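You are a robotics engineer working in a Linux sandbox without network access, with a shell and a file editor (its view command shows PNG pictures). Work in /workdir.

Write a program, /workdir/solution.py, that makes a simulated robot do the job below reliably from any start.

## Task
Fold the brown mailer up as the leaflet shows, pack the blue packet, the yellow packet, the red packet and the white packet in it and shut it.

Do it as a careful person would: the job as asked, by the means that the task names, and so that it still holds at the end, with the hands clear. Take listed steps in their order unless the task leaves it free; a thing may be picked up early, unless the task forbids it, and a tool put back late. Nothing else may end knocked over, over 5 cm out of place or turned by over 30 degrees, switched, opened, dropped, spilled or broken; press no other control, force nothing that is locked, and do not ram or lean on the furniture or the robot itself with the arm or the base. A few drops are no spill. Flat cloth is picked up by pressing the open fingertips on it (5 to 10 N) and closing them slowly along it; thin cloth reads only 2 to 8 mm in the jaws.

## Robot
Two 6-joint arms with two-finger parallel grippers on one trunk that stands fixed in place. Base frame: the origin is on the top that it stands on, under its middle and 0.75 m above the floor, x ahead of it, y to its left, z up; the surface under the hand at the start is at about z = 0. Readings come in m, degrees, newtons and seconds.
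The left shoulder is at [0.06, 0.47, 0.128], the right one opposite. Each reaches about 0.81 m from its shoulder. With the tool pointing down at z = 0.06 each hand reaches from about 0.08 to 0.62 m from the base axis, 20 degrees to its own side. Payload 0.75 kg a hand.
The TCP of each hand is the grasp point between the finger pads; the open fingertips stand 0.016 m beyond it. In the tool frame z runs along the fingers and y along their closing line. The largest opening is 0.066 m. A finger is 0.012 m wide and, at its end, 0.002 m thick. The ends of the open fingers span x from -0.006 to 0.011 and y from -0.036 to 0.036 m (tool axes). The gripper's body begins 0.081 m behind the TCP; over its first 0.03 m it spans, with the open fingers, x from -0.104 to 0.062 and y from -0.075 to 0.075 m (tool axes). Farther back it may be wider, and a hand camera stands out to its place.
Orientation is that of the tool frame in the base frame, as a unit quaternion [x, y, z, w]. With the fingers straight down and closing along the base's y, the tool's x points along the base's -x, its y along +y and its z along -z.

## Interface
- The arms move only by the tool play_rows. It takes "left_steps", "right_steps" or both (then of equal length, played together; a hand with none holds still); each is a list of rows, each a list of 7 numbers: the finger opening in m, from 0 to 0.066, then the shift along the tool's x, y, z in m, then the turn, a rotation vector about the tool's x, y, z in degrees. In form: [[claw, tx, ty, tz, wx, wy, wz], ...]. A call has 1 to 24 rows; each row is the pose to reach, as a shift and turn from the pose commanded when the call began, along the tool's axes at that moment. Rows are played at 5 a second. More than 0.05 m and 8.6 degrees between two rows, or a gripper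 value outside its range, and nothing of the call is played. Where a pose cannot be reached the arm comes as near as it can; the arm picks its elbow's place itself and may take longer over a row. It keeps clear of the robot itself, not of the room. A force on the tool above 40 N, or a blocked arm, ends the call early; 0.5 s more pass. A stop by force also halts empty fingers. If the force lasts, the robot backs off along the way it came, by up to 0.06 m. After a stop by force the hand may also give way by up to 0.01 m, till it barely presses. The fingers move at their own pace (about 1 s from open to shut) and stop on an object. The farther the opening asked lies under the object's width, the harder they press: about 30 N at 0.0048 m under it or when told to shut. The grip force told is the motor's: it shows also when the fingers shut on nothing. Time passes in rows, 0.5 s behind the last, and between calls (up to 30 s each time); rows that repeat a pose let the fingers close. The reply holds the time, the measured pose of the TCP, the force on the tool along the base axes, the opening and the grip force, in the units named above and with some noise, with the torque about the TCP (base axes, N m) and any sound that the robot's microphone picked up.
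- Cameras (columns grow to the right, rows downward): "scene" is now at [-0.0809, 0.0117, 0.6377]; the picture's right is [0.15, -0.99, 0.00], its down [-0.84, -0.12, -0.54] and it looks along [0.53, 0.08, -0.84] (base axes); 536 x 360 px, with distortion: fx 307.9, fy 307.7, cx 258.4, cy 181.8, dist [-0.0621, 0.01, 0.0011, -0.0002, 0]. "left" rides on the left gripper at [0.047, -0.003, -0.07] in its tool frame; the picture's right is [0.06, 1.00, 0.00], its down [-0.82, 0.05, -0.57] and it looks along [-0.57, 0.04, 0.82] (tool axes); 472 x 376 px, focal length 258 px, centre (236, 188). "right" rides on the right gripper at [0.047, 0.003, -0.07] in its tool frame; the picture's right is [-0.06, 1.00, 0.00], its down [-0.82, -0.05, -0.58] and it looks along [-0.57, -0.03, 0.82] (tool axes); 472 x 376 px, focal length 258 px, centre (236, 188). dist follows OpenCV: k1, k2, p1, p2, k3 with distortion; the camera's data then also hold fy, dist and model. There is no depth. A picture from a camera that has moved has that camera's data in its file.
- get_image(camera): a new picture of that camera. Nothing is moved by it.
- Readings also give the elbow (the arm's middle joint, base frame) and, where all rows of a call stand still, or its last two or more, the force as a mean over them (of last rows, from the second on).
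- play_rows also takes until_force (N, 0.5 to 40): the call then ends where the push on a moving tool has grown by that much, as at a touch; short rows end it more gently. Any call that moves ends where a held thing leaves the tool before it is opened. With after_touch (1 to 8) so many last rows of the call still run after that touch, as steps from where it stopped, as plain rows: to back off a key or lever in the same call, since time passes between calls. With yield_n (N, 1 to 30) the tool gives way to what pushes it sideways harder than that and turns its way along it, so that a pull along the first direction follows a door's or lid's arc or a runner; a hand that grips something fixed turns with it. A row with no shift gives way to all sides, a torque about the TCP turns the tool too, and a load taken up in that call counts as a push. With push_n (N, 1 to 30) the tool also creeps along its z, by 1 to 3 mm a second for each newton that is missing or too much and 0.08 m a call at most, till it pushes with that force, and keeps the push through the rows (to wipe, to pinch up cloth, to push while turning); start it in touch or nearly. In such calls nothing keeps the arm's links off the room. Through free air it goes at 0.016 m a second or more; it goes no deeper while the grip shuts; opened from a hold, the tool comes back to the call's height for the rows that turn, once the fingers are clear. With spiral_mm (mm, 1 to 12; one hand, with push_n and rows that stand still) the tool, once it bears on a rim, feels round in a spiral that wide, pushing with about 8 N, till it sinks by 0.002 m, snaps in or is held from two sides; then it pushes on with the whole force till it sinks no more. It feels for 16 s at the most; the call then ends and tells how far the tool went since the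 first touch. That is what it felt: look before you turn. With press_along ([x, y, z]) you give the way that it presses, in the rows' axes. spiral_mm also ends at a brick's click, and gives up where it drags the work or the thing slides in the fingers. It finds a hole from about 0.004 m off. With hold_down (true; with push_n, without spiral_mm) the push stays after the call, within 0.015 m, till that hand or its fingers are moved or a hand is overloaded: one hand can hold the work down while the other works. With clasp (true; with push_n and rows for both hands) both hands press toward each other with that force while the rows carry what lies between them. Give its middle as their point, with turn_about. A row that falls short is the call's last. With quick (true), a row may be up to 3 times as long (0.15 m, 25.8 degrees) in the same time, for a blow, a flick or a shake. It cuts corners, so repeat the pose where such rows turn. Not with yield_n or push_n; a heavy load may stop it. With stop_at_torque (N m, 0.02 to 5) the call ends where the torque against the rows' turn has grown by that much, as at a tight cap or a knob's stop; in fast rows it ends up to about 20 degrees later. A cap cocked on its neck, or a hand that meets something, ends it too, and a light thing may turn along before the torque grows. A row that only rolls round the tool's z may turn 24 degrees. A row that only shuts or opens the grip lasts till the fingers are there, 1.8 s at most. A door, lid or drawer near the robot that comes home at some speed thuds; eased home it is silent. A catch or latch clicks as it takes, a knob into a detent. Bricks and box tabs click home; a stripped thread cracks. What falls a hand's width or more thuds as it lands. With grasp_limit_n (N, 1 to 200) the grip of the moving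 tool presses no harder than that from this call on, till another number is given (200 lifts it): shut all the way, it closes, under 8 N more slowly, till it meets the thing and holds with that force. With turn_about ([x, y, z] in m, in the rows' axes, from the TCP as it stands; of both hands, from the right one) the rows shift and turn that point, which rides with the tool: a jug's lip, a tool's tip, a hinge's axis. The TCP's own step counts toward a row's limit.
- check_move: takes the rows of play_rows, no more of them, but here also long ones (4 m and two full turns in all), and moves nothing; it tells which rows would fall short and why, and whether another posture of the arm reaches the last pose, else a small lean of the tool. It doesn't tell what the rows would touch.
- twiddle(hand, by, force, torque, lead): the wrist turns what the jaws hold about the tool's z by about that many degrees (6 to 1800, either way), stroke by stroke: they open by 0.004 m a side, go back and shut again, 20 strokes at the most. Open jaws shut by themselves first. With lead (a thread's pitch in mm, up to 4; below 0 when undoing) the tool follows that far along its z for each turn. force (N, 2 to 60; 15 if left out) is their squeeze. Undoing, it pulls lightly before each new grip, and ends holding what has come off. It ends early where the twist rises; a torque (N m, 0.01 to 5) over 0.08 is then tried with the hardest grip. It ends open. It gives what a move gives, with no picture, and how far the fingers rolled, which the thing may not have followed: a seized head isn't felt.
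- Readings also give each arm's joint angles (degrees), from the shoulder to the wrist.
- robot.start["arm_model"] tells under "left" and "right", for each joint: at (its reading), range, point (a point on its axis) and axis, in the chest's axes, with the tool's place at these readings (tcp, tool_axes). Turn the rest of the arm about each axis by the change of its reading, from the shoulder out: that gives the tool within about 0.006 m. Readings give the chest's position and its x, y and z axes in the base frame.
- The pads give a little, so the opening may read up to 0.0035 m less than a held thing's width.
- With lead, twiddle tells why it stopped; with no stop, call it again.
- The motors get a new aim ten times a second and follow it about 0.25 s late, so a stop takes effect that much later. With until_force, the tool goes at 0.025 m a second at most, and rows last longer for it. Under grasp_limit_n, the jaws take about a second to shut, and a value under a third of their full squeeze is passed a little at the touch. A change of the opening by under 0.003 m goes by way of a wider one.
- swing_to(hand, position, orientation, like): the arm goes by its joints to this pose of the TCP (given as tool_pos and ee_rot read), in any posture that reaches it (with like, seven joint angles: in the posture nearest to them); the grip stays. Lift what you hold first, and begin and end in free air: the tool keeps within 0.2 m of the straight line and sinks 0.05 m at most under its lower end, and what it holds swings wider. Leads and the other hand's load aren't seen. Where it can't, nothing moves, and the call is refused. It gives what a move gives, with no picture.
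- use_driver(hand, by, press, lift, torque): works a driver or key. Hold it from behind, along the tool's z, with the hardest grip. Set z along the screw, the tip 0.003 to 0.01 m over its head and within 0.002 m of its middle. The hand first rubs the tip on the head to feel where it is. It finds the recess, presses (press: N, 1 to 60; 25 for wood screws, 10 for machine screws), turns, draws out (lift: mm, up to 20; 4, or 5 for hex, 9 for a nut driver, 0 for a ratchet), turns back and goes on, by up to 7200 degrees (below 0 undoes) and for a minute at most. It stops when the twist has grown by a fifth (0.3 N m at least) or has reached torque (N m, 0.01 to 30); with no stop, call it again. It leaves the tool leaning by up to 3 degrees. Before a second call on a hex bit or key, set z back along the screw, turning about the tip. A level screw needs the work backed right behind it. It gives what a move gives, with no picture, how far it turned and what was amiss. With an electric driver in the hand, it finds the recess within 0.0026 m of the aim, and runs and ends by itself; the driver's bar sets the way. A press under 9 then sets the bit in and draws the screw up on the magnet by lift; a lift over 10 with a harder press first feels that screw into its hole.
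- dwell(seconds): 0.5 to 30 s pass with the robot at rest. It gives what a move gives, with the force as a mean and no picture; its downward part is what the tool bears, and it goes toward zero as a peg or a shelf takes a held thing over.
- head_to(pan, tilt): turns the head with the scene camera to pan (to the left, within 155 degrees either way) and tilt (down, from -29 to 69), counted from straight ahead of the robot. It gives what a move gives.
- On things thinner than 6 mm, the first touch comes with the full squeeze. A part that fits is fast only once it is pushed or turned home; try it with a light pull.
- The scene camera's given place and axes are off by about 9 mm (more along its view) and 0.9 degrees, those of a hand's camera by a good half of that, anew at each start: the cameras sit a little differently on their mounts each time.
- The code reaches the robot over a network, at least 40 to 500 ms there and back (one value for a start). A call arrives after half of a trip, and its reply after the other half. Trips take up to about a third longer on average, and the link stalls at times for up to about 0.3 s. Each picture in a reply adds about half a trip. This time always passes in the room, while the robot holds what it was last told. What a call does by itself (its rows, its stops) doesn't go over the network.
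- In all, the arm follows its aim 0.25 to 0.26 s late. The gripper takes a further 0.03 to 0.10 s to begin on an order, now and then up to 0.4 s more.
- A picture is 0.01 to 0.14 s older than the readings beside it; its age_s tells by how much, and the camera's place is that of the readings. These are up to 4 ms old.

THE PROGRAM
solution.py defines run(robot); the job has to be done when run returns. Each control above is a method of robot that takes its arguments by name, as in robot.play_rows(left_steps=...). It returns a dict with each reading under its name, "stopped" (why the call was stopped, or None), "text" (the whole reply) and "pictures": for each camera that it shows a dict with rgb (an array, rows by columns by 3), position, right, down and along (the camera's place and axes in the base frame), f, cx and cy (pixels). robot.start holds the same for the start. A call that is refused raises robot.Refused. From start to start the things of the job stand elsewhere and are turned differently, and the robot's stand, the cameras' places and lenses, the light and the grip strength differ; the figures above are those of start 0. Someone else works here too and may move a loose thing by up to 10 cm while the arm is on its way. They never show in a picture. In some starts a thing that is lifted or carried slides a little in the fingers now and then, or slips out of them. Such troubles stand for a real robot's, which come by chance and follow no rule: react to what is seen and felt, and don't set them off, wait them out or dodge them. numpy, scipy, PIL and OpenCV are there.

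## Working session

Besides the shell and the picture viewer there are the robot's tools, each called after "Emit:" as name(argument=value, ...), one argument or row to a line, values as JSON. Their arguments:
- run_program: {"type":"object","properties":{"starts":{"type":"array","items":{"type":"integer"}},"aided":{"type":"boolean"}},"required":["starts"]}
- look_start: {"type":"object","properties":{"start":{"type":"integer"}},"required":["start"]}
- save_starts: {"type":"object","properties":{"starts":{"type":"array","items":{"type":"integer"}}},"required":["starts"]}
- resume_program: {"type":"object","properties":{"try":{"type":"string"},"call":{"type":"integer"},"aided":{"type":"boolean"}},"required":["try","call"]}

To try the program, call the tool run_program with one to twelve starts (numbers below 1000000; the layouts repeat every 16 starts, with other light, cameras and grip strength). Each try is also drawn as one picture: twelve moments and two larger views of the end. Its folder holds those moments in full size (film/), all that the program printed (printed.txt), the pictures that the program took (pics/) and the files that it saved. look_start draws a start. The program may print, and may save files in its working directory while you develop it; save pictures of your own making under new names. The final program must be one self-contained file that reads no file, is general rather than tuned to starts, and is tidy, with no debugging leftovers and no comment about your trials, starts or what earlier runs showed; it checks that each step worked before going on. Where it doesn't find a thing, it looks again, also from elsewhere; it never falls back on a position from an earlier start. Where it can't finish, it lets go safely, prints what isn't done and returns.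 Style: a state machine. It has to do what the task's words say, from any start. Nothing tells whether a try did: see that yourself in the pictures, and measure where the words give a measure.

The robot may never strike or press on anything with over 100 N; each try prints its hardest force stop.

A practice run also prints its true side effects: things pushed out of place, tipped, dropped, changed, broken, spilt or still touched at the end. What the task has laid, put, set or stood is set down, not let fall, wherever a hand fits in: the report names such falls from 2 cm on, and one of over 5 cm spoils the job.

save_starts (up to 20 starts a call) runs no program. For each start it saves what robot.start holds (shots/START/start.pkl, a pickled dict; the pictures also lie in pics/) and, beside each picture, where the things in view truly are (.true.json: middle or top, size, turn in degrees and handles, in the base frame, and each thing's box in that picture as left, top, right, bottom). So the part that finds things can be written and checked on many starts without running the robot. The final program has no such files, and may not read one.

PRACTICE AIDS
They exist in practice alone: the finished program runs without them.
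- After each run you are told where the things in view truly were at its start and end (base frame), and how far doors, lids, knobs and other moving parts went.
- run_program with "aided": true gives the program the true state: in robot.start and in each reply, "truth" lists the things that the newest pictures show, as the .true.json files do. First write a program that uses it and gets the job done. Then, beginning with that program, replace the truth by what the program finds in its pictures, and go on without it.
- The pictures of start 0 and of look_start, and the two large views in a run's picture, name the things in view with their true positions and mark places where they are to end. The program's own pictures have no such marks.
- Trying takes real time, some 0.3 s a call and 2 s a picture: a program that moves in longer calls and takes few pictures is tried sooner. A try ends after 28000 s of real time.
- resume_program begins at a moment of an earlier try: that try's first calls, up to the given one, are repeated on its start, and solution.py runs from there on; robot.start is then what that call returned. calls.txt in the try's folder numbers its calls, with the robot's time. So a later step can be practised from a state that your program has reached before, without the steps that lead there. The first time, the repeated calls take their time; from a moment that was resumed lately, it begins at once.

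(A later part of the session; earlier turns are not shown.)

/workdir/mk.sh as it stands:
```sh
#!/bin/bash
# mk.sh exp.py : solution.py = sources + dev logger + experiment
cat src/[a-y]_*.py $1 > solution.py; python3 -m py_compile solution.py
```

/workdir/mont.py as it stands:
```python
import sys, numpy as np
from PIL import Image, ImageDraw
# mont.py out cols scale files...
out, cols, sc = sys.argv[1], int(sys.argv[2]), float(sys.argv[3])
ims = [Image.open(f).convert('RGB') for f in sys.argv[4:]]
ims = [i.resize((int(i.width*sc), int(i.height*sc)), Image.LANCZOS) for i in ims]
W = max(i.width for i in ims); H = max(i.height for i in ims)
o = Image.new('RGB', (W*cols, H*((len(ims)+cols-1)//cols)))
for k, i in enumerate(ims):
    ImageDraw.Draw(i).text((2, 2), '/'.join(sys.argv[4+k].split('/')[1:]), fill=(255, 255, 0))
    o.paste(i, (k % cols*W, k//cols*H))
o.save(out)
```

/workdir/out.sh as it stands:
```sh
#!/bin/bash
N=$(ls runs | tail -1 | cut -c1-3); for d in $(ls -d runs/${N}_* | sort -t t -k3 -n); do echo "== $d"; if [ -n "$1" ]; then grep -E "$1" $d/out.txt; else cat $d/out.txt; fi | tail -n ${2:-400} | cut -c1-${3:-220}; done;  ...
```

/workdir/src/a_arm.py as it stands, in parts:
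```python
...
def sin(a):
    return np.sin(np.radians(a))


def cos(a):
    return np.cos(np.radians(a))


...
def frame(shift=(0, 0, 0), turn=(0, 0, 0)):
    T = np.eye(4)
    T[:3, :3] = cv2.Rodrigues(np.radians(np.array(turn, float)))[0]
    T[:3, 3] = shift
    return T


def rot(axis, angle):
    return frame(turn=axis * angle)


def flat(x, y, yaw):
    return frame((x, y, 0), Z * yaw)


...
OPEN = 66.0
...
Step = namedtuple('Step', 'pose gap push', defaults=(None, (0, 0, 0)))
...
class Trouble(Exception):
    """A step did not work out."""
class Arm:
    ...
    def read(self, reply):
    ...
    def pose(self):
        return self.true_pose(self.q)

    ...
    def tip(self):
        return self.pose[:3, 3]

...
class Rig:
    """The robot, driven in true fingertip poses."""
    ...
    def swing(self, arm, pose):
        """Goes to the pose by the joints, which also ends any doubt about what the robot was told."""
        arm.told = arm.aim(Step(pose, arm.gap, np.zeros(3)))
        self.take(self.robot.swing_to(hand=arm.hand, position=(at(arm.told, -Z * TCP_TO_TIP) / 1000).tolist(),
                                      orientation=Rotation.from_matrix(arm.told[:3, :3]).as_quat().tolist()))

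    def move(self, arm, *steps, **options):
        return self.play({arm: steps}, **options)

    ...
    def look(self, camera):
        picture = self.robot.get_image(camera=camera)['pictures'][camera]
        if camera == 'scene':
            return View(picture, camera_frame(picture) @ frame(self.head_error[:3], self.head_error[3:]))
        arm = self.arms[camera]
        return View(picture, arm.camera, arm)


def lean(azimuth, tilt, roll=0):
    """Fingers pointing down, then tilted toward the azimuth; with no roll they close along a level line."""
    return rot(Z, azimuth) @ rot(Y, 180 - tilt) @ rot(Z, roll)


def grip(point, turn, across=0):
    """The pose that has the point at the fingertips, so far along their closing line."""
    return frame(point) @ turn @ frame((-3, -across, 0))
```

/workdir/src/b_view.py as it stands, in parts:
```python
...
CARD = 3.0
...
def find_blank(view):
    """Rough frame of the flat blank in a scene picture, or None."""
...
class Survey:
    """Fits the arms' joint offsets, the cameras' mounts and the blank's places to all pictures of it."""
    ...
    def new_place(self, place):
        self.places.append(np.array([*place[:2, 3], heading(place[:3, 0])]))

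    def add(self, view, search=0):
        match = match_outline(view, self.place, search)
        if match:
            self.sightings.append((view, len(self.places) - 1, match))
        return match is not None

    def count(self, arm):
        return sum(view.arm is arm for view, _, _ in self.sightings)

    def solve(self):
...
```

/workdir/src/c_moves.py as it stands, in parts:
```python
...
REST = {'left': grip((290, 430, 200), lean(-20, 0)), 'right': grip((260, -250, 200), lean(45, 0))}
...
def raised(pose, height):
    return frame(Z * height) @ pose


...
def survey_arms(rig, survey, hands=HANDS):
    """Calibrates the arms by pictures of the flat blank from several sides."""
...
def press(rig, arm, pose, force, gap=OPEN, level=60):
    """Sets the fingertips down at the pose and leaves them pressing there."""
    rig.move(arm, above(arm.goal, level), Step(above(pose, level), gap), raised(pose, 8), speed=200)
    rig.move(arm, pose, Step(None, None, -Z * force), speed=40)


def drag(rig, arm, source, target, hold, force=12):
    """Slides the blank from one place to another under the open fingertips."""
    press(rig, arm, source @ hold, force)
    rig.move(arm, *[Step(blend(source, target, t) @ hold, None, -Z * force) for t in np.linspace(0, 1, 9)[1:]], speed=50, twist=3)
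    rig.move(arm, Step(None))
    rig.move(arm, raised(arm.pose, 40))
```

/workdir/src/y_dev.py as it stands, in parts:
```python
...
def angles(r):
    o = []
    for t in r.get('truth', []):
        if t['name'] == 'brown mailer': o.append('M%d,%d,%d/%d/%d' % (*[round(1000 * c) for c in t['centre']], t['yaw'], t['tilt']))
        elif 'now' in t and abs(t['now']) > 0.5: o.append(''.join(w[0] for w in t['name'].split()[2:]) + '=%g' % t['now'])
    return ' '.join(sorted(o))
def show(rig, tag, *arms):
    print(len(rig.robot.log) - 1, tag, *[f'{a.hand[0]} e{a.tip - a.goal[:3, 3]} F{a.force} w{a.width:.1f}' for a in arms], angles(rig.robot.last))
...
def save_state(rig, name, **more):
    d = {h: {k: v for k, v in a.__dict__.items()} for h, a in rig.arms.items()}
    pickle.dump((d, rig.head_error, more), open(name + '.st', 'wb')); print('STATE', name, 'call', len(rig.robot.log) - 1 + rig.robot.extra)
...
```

```bash
cd /workdir
python3 - <<'E'
s=open('src/c_moves.py').read()
s=s[:s.index('def drag(')]+'''def feel_down(rig, arm, pose):
    """Lowers the fingertips until they bear on something; returns how far above the pose that is."""
    rig.move(arm, raised(pose, -1), speed=40)
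    for depth in (3, 5, 7):
        before = arm.tip[2]
        rig.move(arm, raised(pose, -depth))
        if before - arm.tip[2] < 1:
            return arm.tip[2] - pose[2, 3]
    raise Trouble('the fingertips found nothing to bear on')


class Fold:
    """A crease at table level and the finger that works it from outside; the frame's x points the way it folds."""

    def __init__(self, hinge, length, roll):
        self.hinge, self.length, self.roll = hinge, length, roll

    def at(self, x, z, tilt=8, gap=OPEN):
        return self.hinge @ grip((x, 0, z), lean(0, tilt, self.roll), -np.sign(self.roll) * gap / 2)

    def arc(self, angle, radius, tilt=8, squeeze=0):
        c, s, half = cos(angle), sin(angle), CARD / 2
        return Step(self.at(-radius * c - half * s, half + radius * s - half * c, tilt), None,
                    self.hinge[:3, :3] @ (c, 0, -s) * squeeze)


def pry(rig, arm, fold):
    """Presses a pad against the panel's edge and lifts it by friction, so that it stays ajar."""
    outside = -fold.length - 7
    rig.move(arm, Step(fold.at(outside, 60), OPEN), fold.at(outside, 8), speed=200)
    fold.hinge = raised(fold.hinge, feel_down(rig, arm, fold.at(outside, 0)))
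    rig.move(arm, fold.at(outside, -0.3), fold.arc(-0.3, fold.length, squeeze=12), speed=20)
    show(rig, 'pushed', arm)
    rig.move(arm, *[fold.arc(a, fold.length, 8 - a / 2, 12) for a in range(5, 41, 5)], speed=40)
    show(rig, 'pried', arm)
    rig.move(arm, fold.arc(40, fold.length + 2, -12), fold.at(outside - 5, 35))
'''
open('src/c_moves.py','w').write(s)
E
cat > ex/e5.py <<'E'
def main(robot):
    rig = Rig(robot); L, R = rig.left, rig.right; S = Survey(rig)
    for a in (L, R): rig.swing(a, REST[a.hand])
    robot.head_to(pan=25, tilt=60)
    v = rig.look('scene'); S.new_place(find_blank(v)); S.add(v); S.solve()
    print(survey_arms(rig, S), S.count(L), S.count(R), S.places, angles(robot.last)); print(L.offsets, R.offsets)
    B = S.place
    press(rig, R, grip(at(B, (80, -45, 3)), lean(80, 45)), 22, 0); show(rig, 'hold', R)
    f = Fold(B @ flat(55, 259, -90), 57, -90)
    pry(rig, L, f); show(rig, 'off')
    rig.move(L, f.at(-64, 2), f.at(-57, 2), *[f.arc(a, r, t) for a, r, t in [(10, 55, 12), (20, 52, 18), (35, 46, 20), (50, 40, 20), (70, 32, 10), (90, 25, 0)]], speed=50); show(rig, 'up', L)
    rig.move(L, Step(f.at(0, 26, 0, 0), 0), Step(None), Step(None)); show(rig, 'grasp', L); rig.look('scene')
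    save_state(rig, 'flap', B=B)
    def lid(a, flap, D=190): return B @ frame((55, 66.5, 1.5), X * a) @ frame(Y * D, X * flap) @ frame(Y * 25) @ rot(X, -90) @ grip((0, 0, 0), lean(-90, 0, -90))
    for a0, a1 in ((10, 40), (50, 80), (90, 110)):
        rig.move(L, *[lid(a, max(90 - a, 0)) for a in range(a0, a1 + 1, 10)]); show(rig, f'lid{a1}', L)
    rig.look('scene')
    rig.move(L, *[lid(a, 0) for a in range(110, 59, -10)]); show(rig, 'lid60', L)
    rig.move(L, Step(None, OPEN), lid(60, 0, 250)); show(rig, 'free'); rig.look('scene')
    save_state(rig, 'free', B=B)
E
./mk.sh ex/e5.py
```

```text
(no output)
```

Emit:
run_program(
  starts=[13],
  aided=true,
)

```text
start 13: the program ran to its end; ended at 89 s after 46 calls; force stops 0; side effects: sample box is still touched; picture: runs/018_start13/film.png
truly, at the start (base frame, m): brown mailer middle [0.215, 0.248, 0.002], turned -67.0 degrees; blue packet middle [0.568, 0.38, 0.008], turned -21.0 degrees; brown mailer inside top [0.218, 0.25, 0.003], turned -67.0 degrees; yellow packet middle [0.104, -0.054, 0.008], turned -47.0 degrees; red packet middle [0.304, -0.067, 0.008], turned 98.0 degrees; white packet middle [0.545, 0.187, 0.008], turned 44.0 degrees; leaflet middle [0.494, -0.56, 0.133], turned -90.0 degrees; brown mailer left lid wing middle [0.347, 0.437, 0.002], turned to 0.0 degrees (shut 90.0, open 0.0); large grey hook middle [0.301, -0.376, 0.005], turned -10.0 degrees; brown mailer lid middle [0.393, 0.325, 0.002], turned to 0.0 degrees (shut 90.0, open 0.0); brown mailer tuck flap middle [0.478, 0.362, 0.002], turned to -0.0 degrees (shut 90.0, open 0.0); brown mailer left back ear middle [0.25, 0.41, 0.002], turned to 0.0 degrees (shut 90.0, open 0.0); teal dryer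 arm middle [0.475, 0.548, 0.008], turned -173.0 degrees; brown mailer back wall middle [0.305, 0.287, 0.002], turned to -0.0 degrees (shut 90.0, open 0.0); white neck cover middle [0.275, -0.26, 0.007], turned -78.0 degrees; brown mailer right lid wing middle [0.443, 0.215, 0.002], turned to 0.0 degrees (shut 90.0, open 0.0)
truly, at the end (base frame, m): brown mailer middle [0.211, 0.248, 0.002], turned -65.0 degrees; blue packet middle [0.568, 0.38, 0.008], turned -21.0 degrees; brown mailer inside top [0.214, 0.25, 0.003], turned -65.0 degrees; yellow packet middle [0.104, -0.054, 0.008], turned -47.0 degrees; red packet middle [0.304, -0.067, 0.008], turned 98.0 degrees; white packet middle [0.545, 0.187, 0.008], turned 44.0 degrees; brown mailer right front ear middle [0.18, 0.085, 0.002], turned to 0.0 degrees (shut 90.0, open 0.0); brown mailer right outer wall middle [0.27, 0.122, 0.002], turned to 0.0 degrees (shut 90.0, open 0.0); brown mailer front wall middle [0.122, 0.207, 0.002], turned to 0.1 degrees (shut 90.0, open 0.0); brown mailer right wall top middle [0.285, 0.09, 0.002], turned to -0.0 degrees (shut 90.0, open 0.0); brown mailer right inner wall middle [0.3, 0.059, 0.002], turned to -0.0 degrees (shut 90.0, open 0.0); brown mailer right back ear middle [0.355, 0.168, 0.002], turned to 0.0 degrees (shut 90.0, open 0.0); brown mailer back wall middle [0.299, 0.29, 0.002], turned to -0.0 degrees (shut 90.0, open 0.0); brown mailer left front ear middle [0.066, 0.329, 0.002], turned to -0.0 degrees (shut 90.0, open 0.0); brown mailer left outer wall middle [0.151, 0.375, 0.002], turned to 0.8 degrees (shut 90.0, open 0.0); brown mailer right lid wing middle [0.439, 0.223, 0.002], turned to -0.0 degrees (shut 90.0, open 0.0)
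truly, parts that move: brown mailer left lid wing turns from 90 (shut) to 0 (open) degrees: 0 at the start, 0 to 0 on the way, -0 at the end; brown mailer lid turns from 90 (shut) to 0 (open) degrees: 0 at the start, 0 to 6.8 on the way, 0.3 at the end; brown mailer tuck flap turns from 90 (shut) to 0 (open) degrees: -0 at the start, -0.1 to 6.9 on the way, 0.7 at the end; brown mailer left back ear turns from 90 (shut) to 0 (open) degrees: 0 at the start, 0 to 0 on the way, -0 at the end; brown mailer back wall turns from 90 (shut) to 0 (open) degrees: -0 at the start, -0 to 1.3 on the way, -0 at the end; brown mailer right lid wing turns from 90 (shut) to 0 (open) degrees: 0 at the start, 0 to 0 on the way, -0 at the end; brown mailer left outer wall turns from 90 (shut) to 0 (open) degrees: 0 at the start, 0 to 0.8 on the way, 0.8 at the end; brown mailer left wall top turns from 90 (shut) to 0 (open) degrees: 0 at the start, 0 to 0 on the way, 0 at the end
```

```bash
cd /workdir; ./out.sh
```

```text
== runs/018_start13
0.36759205314999277 6 5 [array([216.3, 249.2, -66.5])] M215,248,2/-67/0
[ 0.6 -0.3  0.3 -1.3 -0.9  5.2] [-0.1  0.  -1.1  0.4  0.8 -3.8]
30 hold r e[-0.9  2.2  8.4] F[ 0.9  1.5 28.2] w0.0 M215,248,2/-67/0
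34 pushed l e[ 1.6 -2.2  3.5] F[28.7 -0.1 -2.1] w66.1 M214,248,2/-66/0 l=0.6
35 pried l e[ 4.5  9.9 -2.3] F[25.1  0.7  0.2] w66.1 M211,248,2/-65/0 bw=1.3 l=6.8 tf=6.9
36 off M211,248,2/-65/0 tf=0.7
37 up l e[-0.3 -1.8  1.5] F[12.4 -6.1 -3.3] w66.1 M211,248,2/-65/0 tf=0.7
38 grasp l e[0.2 0.2 0.2] F[-11.9   4.9  -0.2] w0.0 M211,248,2/-65/0 tf=0.7
STATE flap call 39
40 lid40 l e[-0.1 -1.9  0.4] F[ 2.7 -1.1 -6.7] w0.0 M211,248,2/-65/0 tf=0.7
41 lid80 l e[-0.2 -0.2  0.2] F[ 9.4 -8.7  3.9] w0.0 M211,248,2/-65/0 low=0.8
42 lid110 l e[-1.6 -1.4  1.1] F[ 0.8 -1.   4.4] w0.0 M211,248,2/-65/0 low=0.8
44 lid60 l e[-0.5  1.  -1.2] F[-13.8   4.4  -5.2] w0.0 M211,248,2/-65/0
45 free M211,248,2/-65/0 low=0.8
STATE free call 46
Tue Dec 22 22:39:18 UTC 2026
```

```bash
cd /workdir && ls -la . src ex && cat mk.sh out.sh last.sh
```

```text
.:
total 784
drwxr-xr-x 10 agent agent   4096 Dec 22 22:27 .
drwxr-xr-x 22 root  root    4096 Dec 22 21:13 ..
drwxr-xr-x  2 agent agent   4096 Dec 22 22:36 __pycache__
-rw-r--r--  1 agent agent   1024 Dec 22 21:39 an1.py
-rw-r--r--  1 agent agent    635 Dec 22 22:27 an10.py
-rw-r--r--  1 agent agent   1469 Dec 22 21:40 an2.py
-rw-r--r--  1 agent agent   2012 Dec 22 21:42 an3.py
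-rw-r--r--  1 agent agent   1196 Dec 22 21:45 an4.py
-rw-r--r--  1 agent agent   1024 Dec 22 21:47 an5.py
-rw-r--r--  1 agent agent    868 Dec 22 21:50 an6.py
-rw-r--r--  1 agent agent   1107 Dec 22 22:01 an7.py
-rw-r--r--  1 agent agent   1253 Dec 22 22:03 an8.py
-rw-r--r--  1 agent agent   1227 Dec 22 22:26 an9.py
-rw-r--r--  1 agent agent   4873 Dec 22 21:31 base.py
-rw-r--r--  1 agent agent    392 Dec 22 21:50 dev.py
drwxr-xr-x  2 agent agent   4096 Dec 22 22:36 ex
-rw-r--r--  1 agent agent   1542 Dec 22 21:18 geo.py
-rwxr-xr-x  1 agent agent    219 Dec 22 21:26 last.sh
-rwxr-xr-x  1 agent agent    148 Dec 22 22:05 mk.sh
-rw-r--r--  1 agent agent    595 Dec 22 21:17 mont.py
-rwxr-xr-x  1 agent agent    237 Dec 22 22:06 out.sh
drwxr-xr-x  2 agent agent   4096 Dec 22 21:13 pics
-rw-r--r--  1 agent agent    955 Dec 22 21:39 plot.py
-rw-r--r--  1 agent agent 636538 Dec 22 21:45 pnp.pkl
drwxr-xr-x 34 agent agent   4096 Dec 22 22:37 runs
drwxr-xr-x 25 agent agent   4096 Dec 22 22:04 shots
-rw-r--r--  1 agent agent  30366 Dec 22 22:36 solution.py
drwxr-xr-x  2 agent agent   4096 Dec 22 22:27 src
drwxr-xr-x  3 agent agent   4096 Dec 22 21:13 start0
-rw-r--r--  1 agent agent    336 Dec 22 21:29 txt.py
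drwxr-xr-x  2 agent agent   4096 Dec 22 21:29 v
-rw-r--r--  1 agent agent   2718 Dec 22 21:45 vis.py

ex:
total 28
drwxr-xr-x  2 agent agent 4096 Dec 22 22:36 .
drwxr-xr-x 10 agent agent 4096 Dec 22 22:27 ..
-rw-r--r--  1 agent agent 1427 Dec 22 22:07 e1.py
-rw-r--r--  1 agent agent 2499 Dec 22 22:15 e2.py
-rw-r--r--  1 agent agent  666 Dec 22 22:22 e3.py
-rw-r--r--  1 agent agent 1440 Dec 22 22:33 e4.py
-rw-r--r--  1 agent agent 1420 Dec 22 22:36 e5.py

src:
total 40
drwxr-xr-x  2 agent agent  4096 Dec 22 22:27 .
drwxr-xr-x 10 agent agent  4096 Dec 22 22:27 ..
-rw-r--r--  1 agent agent 11171 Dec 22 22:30 a_arm.py
-rw-r--r--  1 agent agent 11280 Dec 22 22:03 b_view.py
-rw-r--r--  1 agent agent  3486 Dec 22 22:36 c_moves.py
-rw-r--r--  1 agent agent  3009 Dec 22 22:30 y_dev.py
#!/bin/bash
# mk.sh exp.py : solution.py = sources + dev logger + experiment
cat src/[a-y]_*.py $1 > solution.py; python3 -m py_compile solution.py
#!/bin/bash
N=$(ls runs | tail -1 | cut -c1-3); for d in $(ls -d runs/${N}_* | sort -t t -k3 -n); do echo "== $d"; if [ -n "$1" ]; then grep -E "$1" $d/out.txt; else cat $d/out.txt; fi | tail -n ${2:-400} | cut -c1-${3:-220}; done; date
#!/bin/bash
# last.sh cols scale [skip] : montage of the newest run's pictures
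R=$(ls -d runs/* | tail -1); rm -f v/m.png; python3 mont.py v/m.png ${1:-4} ${2:-0.8} $(ls $R/pics/*.png | tail -n +${3:-4}); date; echo $R
```

```bash
cd /workdir && cat src/a_arm.py src/c_moves.py src/y_dev.py
```

```text
import itertools
from collections import namedtuple

import cv2
import numpy as np
from scipy.optimize import least_squares
from scipy.spatial.transform import Rotation

# ---------------------------------------------------------------- geometry
# Lengths are in mm and angles in degrees; a frame is a 4 x 4 matrix.

HANDS = ('left', 'right')
X, Y, Z = np.eye(3)


def sin(a):
    return np.sin(np.radians(a))


def cos(a):
    return np.cos(np.radians(a))


def heading(v):
    return float(np.degrees(np.arctan2(v[1], v[0])))


def wrap(a, period=360):
    return (a + period / 2) % period - period / 2


def unit(v):
    return v / (np.linalg.norm(v, axis=-1, keepdims=True) + 1e-12)


def frame(shift=(0, 0, 0), turn=(0, 0, 0)):
    T = np.eye(4)
    T[:3, :3] = cv2.Rodrigues(np.radians(np.array(turn, float)))[0]
    T[:3, 3] = shift
    return T


def rot(axis, angle):
    return frame(turn=axis * angle)


def flat(x, y, yaw):
    return frame((x, y, 0), Z * yaw)


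def inv(T):
    return np.linalg.inv(T)


def at(T, points):
    return np.asarray(points, float) @ T[:3, :3].T + T[:3, 3]


def turn_of(T):
    return Rotation.from_matrix(T[:3, :3]).as_rotvec(degrees=True)


def blend(A, B, t):
    T = A @ frame(turn=turn_of(inv(A) @ B) * t)
    T[:3, 3] = A[:3, 3] + (B[:3, 3] - A[:3, 3]) * t
    return T


# ---------------------------------------------------------------- arms

UPPER_ARM, FOREARM, WRIST_TO_TIP, TCP_TO_TIP, ELBOW_CRANK = 305.9, 300.0, 215.7, 16.0, 11.22
SHOULDER = {'left': np.array([60, 470, 128.]), 'right': np.array([60, -470, 128.])}
MIRROR = {'left': np.array([-1, 1, 1, -1, 1, -1]), 'right': np.ones(6)}
STIFFNESS = np.array([1150, 5000, 4500, 1300, 1800, 400.])  # N mm per degree
OPEN = 66.0

# A pose is that of the point midway between the fingertips; push is the force to exert there.
Step = namedtuple('Step', 'pose gap push', defaults=(None, (0, 0, 0)))


def links(hand, q):
    """Frames after each joint; the last one is that of the fingertips."""
    waist = frame(SHOULDER[hand], Z * q[0])
    upper = waist @ rot(Y, q[1] + ELBOW_CRANK)
    fore = upper @ frame(Z * UPPER_ARM, Y * (q[2] - ELBOW_CRANK - 90))
    roll = fore @ frame(X * FOREARM, X * q[3])
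    pitch = roll @ rot(Y, q[4])
    return waist, upper, fore, roll, pitch, pitch @ frame(X * WRIST_TO_TIP, X * q[5]) @ rot(Y, 90)


def forward(hand, q):
    return links(hand, q)[-1]


def inverse(hand, T):
    """Joint angles for a pose, elbow up and wrist bent down; None beyond reach."""
    w = at(T, -Z * WRIST_TO_TIP) - SHOULDER[hand]
    a, b, d = UPPER_ARM, FOREARM, np.linalg.norm(w)
    if d > a + b - 0.5:
        return None
    lean = np.arctan2(np.hypot(w[0], w[1]), w[2]) - np.arccos((a * a + d * d - b * b) / (2 * a * d))
    shoulder = np.degrees(lean) - ELBOW_CRANK
    elbow = 180 + ELBOW_CRANK - np.degrees(np.arccos((a * a + b * b - d * d) / (2 * a * b)))
    W = (rot(Z, heading(w)) @ rot(Y, shoulder + elbow - 90)).T @ T @ rot(Y, -90)
    wrist = np.arctan2(W[1, 0], -W[2, 0]), np.arccos(np.clip(W[0, 0], -1, 1)), np.arctan2(W[0, 1], W[0, 2])
    return np.array([heading(w), shoulder, elbow, *np.degrees(wrist)])


def joint_axes(hand, q):
    """Each joint's axis, and the fingertips' velocity per radian of it."""
    frames = links(hand, q)
    axes = np.array([F[:3, k] for F, k in zip(frames, (2, 1, 1, 0, 1, 2))])
    return axes, np.cross(axes, frames[-1][:3, 3] - [F[:3, 3] for F in frames])


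def droop(hand, q, way):
    """How far each joint rests from its aim, by gravity and by friction against the way it moves."""
    axes, _ = joint_axes(hand, q)
    tool = axes @ np.cross(axes[5], -Z)
    upper, fore = sin(q[1] + ELBOW_CRANK), cos(q[1] + q[2] - 90)
    rising = np.array([-.14, -.78 + .28 * upper + .87 * fore, -.49 + .58 * fore + .05 * tool[2],
                       -.18 + .51 * tool[3], -.23 + .17 * tool[4], -.24])
    falling = np.array([.14, .27 + 1.45 * upper + .8 * fore + .29 * tool[1], .03 + .98 * fore + .09 * tool[2],
                        .18 + .51 * tool[3], .23 + .17 * tool[4], .24])
    return (rising + falling) / 2 + way * (rising - falling) / 2


def rows_between(A, B, stride, twist):
    change = inv(A) @ B
    return int(max(np.linalg.norm(change[:3, 3]) / stride, np.linalg.norm(turn_of(change)) / twist)) + 1


class Trouble(Exception):
    """A step did not work out."""


class Arm:
    """One arm: its calibration, where it is, and the pose that the robot was last told."""

    def __init__(self, hand, reply):
        self.hand = hand
        self.offsets, self.shift, self.mount_error = np.zeros(6), np.zeros(3), np.zeros(6)
        self.read(reply)
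        self.gap = min(self.width + 0.1, OPEN)
        self.mount = inv(self.reported) @ camera_frame(reply['pictures'][hand])
        self.resync()

    def read(self, reply):
        h = self.hand
        self.reported = frame(1000 * np.array(reply[h + '_tool_pos']),
                              Rotation.from_quat(reply[h + '_ee_rot']).as_rotvec(degrees=True)) @ frame(Z * TCP_TO_TIP)
        self.q = np.delete(reply[h + '_joint angles'], 2) * MIRROR[h]
        rest = self.reported[:3, 3] - forward(h, self.q)[:3, 3]
        self.q += np.degrees(np.linalg.pinv(joint_axes(h, self.q)[1].T) @ rest)
        self.force = np.array(reply.get(h + '_mean force', reply[h + '_force']))
        self.width = 1000 * reply[h + '_grip_width']

    def resync(self):
        self.told, self.way = self.reported, np.zeros(6)
        self.goal, self.goal_q, self.push = self.pose, self.q.copy(), np.zeros(3)

    def true_pose(self, q):
        return frame(self.shift) @ forward(self.hand, q + self.offsets)

    def joints_for(self, pose):
        q = inverse(self.hand, frame(-self.shift) @ pose)
        return None if q is None else q - self.offsets

    def reaches(self, pose):
        q = self.joints_for(pose)
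        return q is not None and np.all(q > [-170, -100, 32, -170, 12, -168]) and np.all(q < [170, 67, 168, 170, 122, 168])

    @property
    def pose(self):
        return self.true_pose(self.q)

    @property
    def tip(self):
        return self.pose[:3, 3]

    @property
    def camera(self):
        return self.pose @ self.mount @ frame(self.mount_error[:3], self.mount_error[3:])

    def calibrate(self, values):
        self.offsets, self.shift, self.mount_error = values[:6], values[6:9], values[9:]
        self.goal = self.true_pose(self.goal_q)

    def subdivide(self, steps, stride, twist):
        """The path through the steps, cut into rows."""
        rows, last = [], Step(self.goal, self.gap, self.push)
        for step in steps:
            step = step if isinstance(step, Step) else Step(step)
            step = Step(last.pose if step.pose is None else step.pose,
                        last.gap if step.gap is None else step.gap, np.array(step.push, float))
            n = max(rows_between(last.pose, step.pose, stride, twist),
                    abs(step.gap - last.gap) / 14, np.linalg.norm(step.push - last.push) / 8)
            for t in np.linspace(0, 1, int(np.ceil(n)) + 1)[1:]:
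                rows.append(Step(blend(last.pose, step.pose, t), last.gap + (step.gap - last.gap) * t,
                                 last.push + (step.push - last.push) * t))
            last = step
        return rows

    def aim(self, step):
        """The pose to tell the robot so that the fingertips truly get to the step."""
        q = self.joints_for(step.pose)
        if q is None:
            raise Trouble(f'the {self.hand} hand cannot reach {np.round(step.pose[:3, 3])}')
        self.way = np.clip(self.way + (q - self.goal_q) / 0.1, -1, 1)
        self.goal, self.gap, self.push, self.goal_q = *step, q
        strain = joint_axes(self.hand, q)[1] @ step.push / STIFFNESS
        return forward(self.hand, q - droop(self.hand, q, self.way) + strain)

    def row(self, aim, gap):
        tcp = frame(-Z * TCP_TO_TIP)
        change = inv(self.told @ tcp) @ aim @ tcp
        return [float(v) for v in (np.clip(gap, 0, OPEN) / 1000, *change[:3, 3] / 1000, *turn_of(change))]


def camera_frame(picture):
    T = frame(1000 * np.array(picture['position']))
    T[:3, :3] = Rotation.from_matrix(np.column_stack([picture[k] for k in ('right', 'down', 'along')])).as_matrix()
    return T


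class Rig:
    """The robot, driven in true fingertip poses."""

    def __init__(self, robot):
        self.robot = robot
        self.left, self.right = (Arm(h, robot.start) for h in HANDS)
        self.arms = {'left': self.left, 'right': self.right}
        self.head_error = np.zeros(6)
        self.heard = ''

    def take(self, reply):
        for arm in self.arms.values():
            arm.read(reply)
        self.heard += reply['text']

    def swing(self, arm, pose):
        """Goes to the pose by the joints, which also ends any doubt about what the robot was told."""
        arm.told = arm.aim(Step(pose, arm.gap, np.zeros(3)))
        self.take(self.robot.swing_to(hand=arm.hand, position=(at(arm.told, -Z * TCP_TO_TIP) / 1000).tolist(),
                                      orientation=Rotation.from_matrix(arm.told[:3, :3]).as_quat().tolist()))

    def move(self, arm, *steps, **options):
        return self.play({arm: steps}, **options)

    def play(self, paths, speed=130, twist=6.0, **options):
        """Moves the arms along their paths together; False if that was cut short."""
        steps = [arm.subdivide(path, speed / 5, twist) for arm, path in paths.items()]
        rows, last = [], [arm.told for arm in paths]
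        for k in range(max(map(len, steps))):
            now = [path[min(k, len(path) - 1)] for path in steps]
            aims = [arm.aim(step) for arm, step in zip(paths, now)]
            parts = max(rows_between(a, b, 46, 8.4) for a, b in zip(last, aims))
            rows += [[(blend(a, b, (i + 1) / parts), step.gap) for a, b, step in zip(last, aims, now)] for i in range(parts)]
            last = aims
        for first in range(0, len(rows), 24):
            call = dict(zip(paths, zip(*rows[first:first + 24])))
            reply = self.robot.play_rows(**{arm.hand + '_steps': [arm.row(*r) for r in call[arm]] for arm in paths}, **options)
            self.take(reply)
            cut = reply['stopped'] or 'out of reach' in reply['text']
            for arm in paths:
                arm.told = call[arm][-1][0]
                if cut:
                    arm.resync()
            if cut:
                return False
        return True

    def look(self, camera):
        picture = self.robot.get_image(camera=camera)['pictures'][camera]
        if camera == 'scene':
            return View(picture, camera_frame(picture) @ frame(self.head_error[:3], self.head_error[3:]))
        arm = self.arms[camera]
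        return View(picture, arm.camera, arm)


def lean(azimuth, tilt, roll=0):
    """Fingers pointing down, then tilted toward the azimuth; with no roll they close along a level line."""
    return rot(Z, azimuth) @ rot(Y, 180 - tilt) @ rot(Z, roll)


def grip(point, turn, across=0):
    """The pose that has the point at the fingertips, so far along their closing line."""
    return frame(point) @ turn @ frame((-3, -across, 0))


# ---------------------------------------------------------------- plain moves

SPREAD_PLACE = flat(175, 150, -52)   # where the flat blank fits between the arms' feet and the leaflet
BOX_PLACE = flat(235, 70, -90)       # where both hands reach it
REST = {'left': grip((290, 430, 200), lean(-20, 0)), 'right': grip((260, -250, 200), lean(45, 0))}
SURVEY_POSES = {
    'left': [((240, 330, 170), -60, 0, 0), ((290, 280, 130), -130, 14, -30), ((330, 230, 150), 180, 12, -25),
             ((250, 150, 110), -60, 22, -45), ((230, 230, 140), 40, 14, 0), ((200, 300, 100), -10, 18, 0)],
    'right': [((230, -20, 170), 75, 22, 0), ((260, 50, 120), 105, 20, -35), ((190, 20, 90), 70, 5, -35),
              ((250, -10, 110), 45, 18, 45), ((220, 110, 110), 75, 35, 15)]}


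def raised(pose, height):
    return frame(Z * height) @ pose


def above(pose, level):
    return raised(pose, max(level - pose[2, 3], 0))


def survey_arms(rig, survey, hands=HANDS):
    """Calibrates the arms by pictures of the flat blank from several sides."""
    for hand in hands:
        arm, views = rig.arms[hand], []
        for point, *turn in SURVEY_POSES[hand]:
            rig.move(arm, grip(point, lean(*turn)), speed=220, twist=8)
            views.append(rig.look(hand))
            if survey.add(views[-1], 60 if survey.count(arm) < 2 else 0) and survey.count(arm) < 4:
                survey.solve()
        rig.move(arm, REST[hand], speed=220, twist=8)
    return survey.solve()


def press(rig, arm, pose, force, gap=OPEN, level=60):
    """Sets the fingertips down at the pose and leaves them pressing there."""
    rig.move(arm, above(arm.goal, level), Step(above(pose, level), gap), raised(pose, 8), speed=200)
    rig.move(arm, pose, Step(None, None, -Z * force), speed=40)


def feel_down(rig, arm, pose):
    """Lowers the fingertips until they bear on something; returns how far above the pose that is."""
    rig.move(arm, raised(pose, -1), speed=40)
    for depth in (3, 5, 7):
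        before = arm.tip[2]
        rig.move(arm, raised(pose, -depth))
        if before - arm.tip[2] < 1:
            return arm.tip[2] - pose[2, 3]
    raise Trouble('the fingertips found nothing to bear on')


class Fold:
    """A crease at table level and the finger that works it from outside; the frame's x points the way it folds."""

    def __init__(self, hinge, length, roll):
        self.hinge, self.length, self.roll = hinge, length, roll

    def at(self, x, z, tilt=8, gap=OPEN):
        return self.hinge @ grip((x, 0, z), lean(0, tilt, self.roll), -np.sign(self.roll) * gap / 2)

    def arc(self, angle, radius, tilt=8, squeeze=0):
        c, s, half = cos(angle), sin(angle), CARD / 2
        return Step(self.at(-radius * c - half * s, half + radius * s - half * c, tilt), None,
                    self.hinge[:3, :3] @ (c, 0, -s) * squeeze)


def pry(rig, arm, fold):
    """Presses a pad against the panel's edge and lifts it by friction, so that it stays ajar."""
    outside = -fold.length - 7
    rig.move(arm, Step(fold.at(outside, 60), OPEN), fold.at(outside, 8), speed=200)
    fold.hinge = raised(fold.hinge, feel_down(rig, arm, fold.at(outside, 0)))
    rig.move(arm, fold.at(outside, -0.3), fold.arc(-0.3, fold.length, squeeze=12), speed=20)
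    show(rig, 'pushed', arm)
    rig.move(arm, *[fold.arc(a, fold.length, 8 - a / 2, 12) for a in range(5, 41, 5)], speed=40)
    show(rig, 'pried', arm)
    rig.move(arm, fold.arc(40, fold.length + 2, -12), fold.at(outside - 5, 35))


import pickle, sys, os, traceback
np.set_printoptions(suppress=True, precision=1, linewidth=200)
class Logged:
    def __init__(s, robot):
        s._r = robot; s.start = s.last = robot.start; s.Refused = robot.Refused; s.log = [('start', {}, robot.start)]; s.said = s.extra = 0
        if 'left' not in s.start.get('pictures', {}) or 'left_tool_pos' not in s.start:
            s.extra = 4; s.start = dict(robot.dwell(seconds=0.5)); s.start['pictures'] = {c: robot.get_image(camera=c)['pictures'][c] for c in ('left', 'right', 'scene')}
    def __getattr__(s, n):
        def f(**kw):
            r = getattr(s._r, n)(**kw); s.log.append((n, kw, r)); s.last = r
            if r.get('stopped'): print('STOP', len(s.log) - 1, r['stopped'])
            for w in ('out of reach', 'click', 'thud'):
                if w in r['text'] and n != 'check_move' and s.said < 8: s.said += w == 'out of reach'; print('TEXT', len(s.log) - 1, [l[:200] for l in r['text'].split('\n') if w in l])
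            return r
        return f
    def save(s): pickle.dump(s.log, open('log.pkl', 'wb'))
def angles(r):
    o = []
    for t in r.get('truth', []):
        if t['name'] == 'brown mailer': o.append('M%d,%d,%d/%d/%d' % (*[round(1000 * c) for c in t['centre']], t['yaw'], t['tilt']))
        elif 'now' in t and abs(t['now']) > 0.5: o.append(''.join(w[0] for w in t['name'].split()[2:]) + '=%g' % t['now'])
    return ' '.join(sorted(o))
def show(rig, tag, *arms):
    print(len(rig.robot.log) - 1, tag, *[f'{a.hand[0]} e{a.tip - a.goal[:3, 3]} F{a.force} w{a.width:.1f}' for a in arms], angles(rig.robot.last))
def known(rig):
    rig.left.calibrate(np.r_[0.35, 0.25, -0.35, -3, -1.2, -0.5, 0, -0.6, 0, np.zeros(6)])
    rig.right.calibrate(np.r_[-0.45, 0, 0.4, -2.4, 2.15, 1.5, 0.3, 0.6, 0.5, np.zeros(6)])
    for a in rig.arms.values(): rig.swing(a, a.pose)
    return flat(143.2, 213.1, -96.1)
def run(robot):
    L = Logged(robot); sys.stdout = open('out.txt', 'w', buffering=1)
    try: main(L)
    except Exception: print(traceback.format_exc())
    finally: L.save()
def start_no(): return int(os.getcwd().split('start')[-1].split('_')[0])
def variant(): return start_no() // 16
def ang(robot, name): return ([t['now'] for t in robot.last.get('truth', []) if t['name'] == 'brown mailer ' + name] + [None])[0]
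def true_thing(robot, name):
    for n, kw, r in robot.log[::-1]:
        for t in r.get('truth', []):
            if t['name'] == name: return flat(1000 * t['centre'][0], 1000 * t['centre'][1], t['yaw'])
def xyz(T): return np.r_[T[:2, 3], heading(T[:3, 0])]
def save_state(rig, name, **more):
    d = {h: {k: v for k, v in a.__dict__.items()} for h, a in rig.arms.items()}
    pickle.dump((d, rig.head_error, more), open(name + '.st', 'wb')); print('STATE', name, 'call', len(rig.robot.log) - 1 + rig.robot.extra)
def load_state(rig, path):
    d, rig.head_error, more = pickle.load(open('/workdir/runs/' + path + '.st', 'rb'))
    for h, a in rig.arms.items(): a.__dict__.update(d[h])
    return more
```

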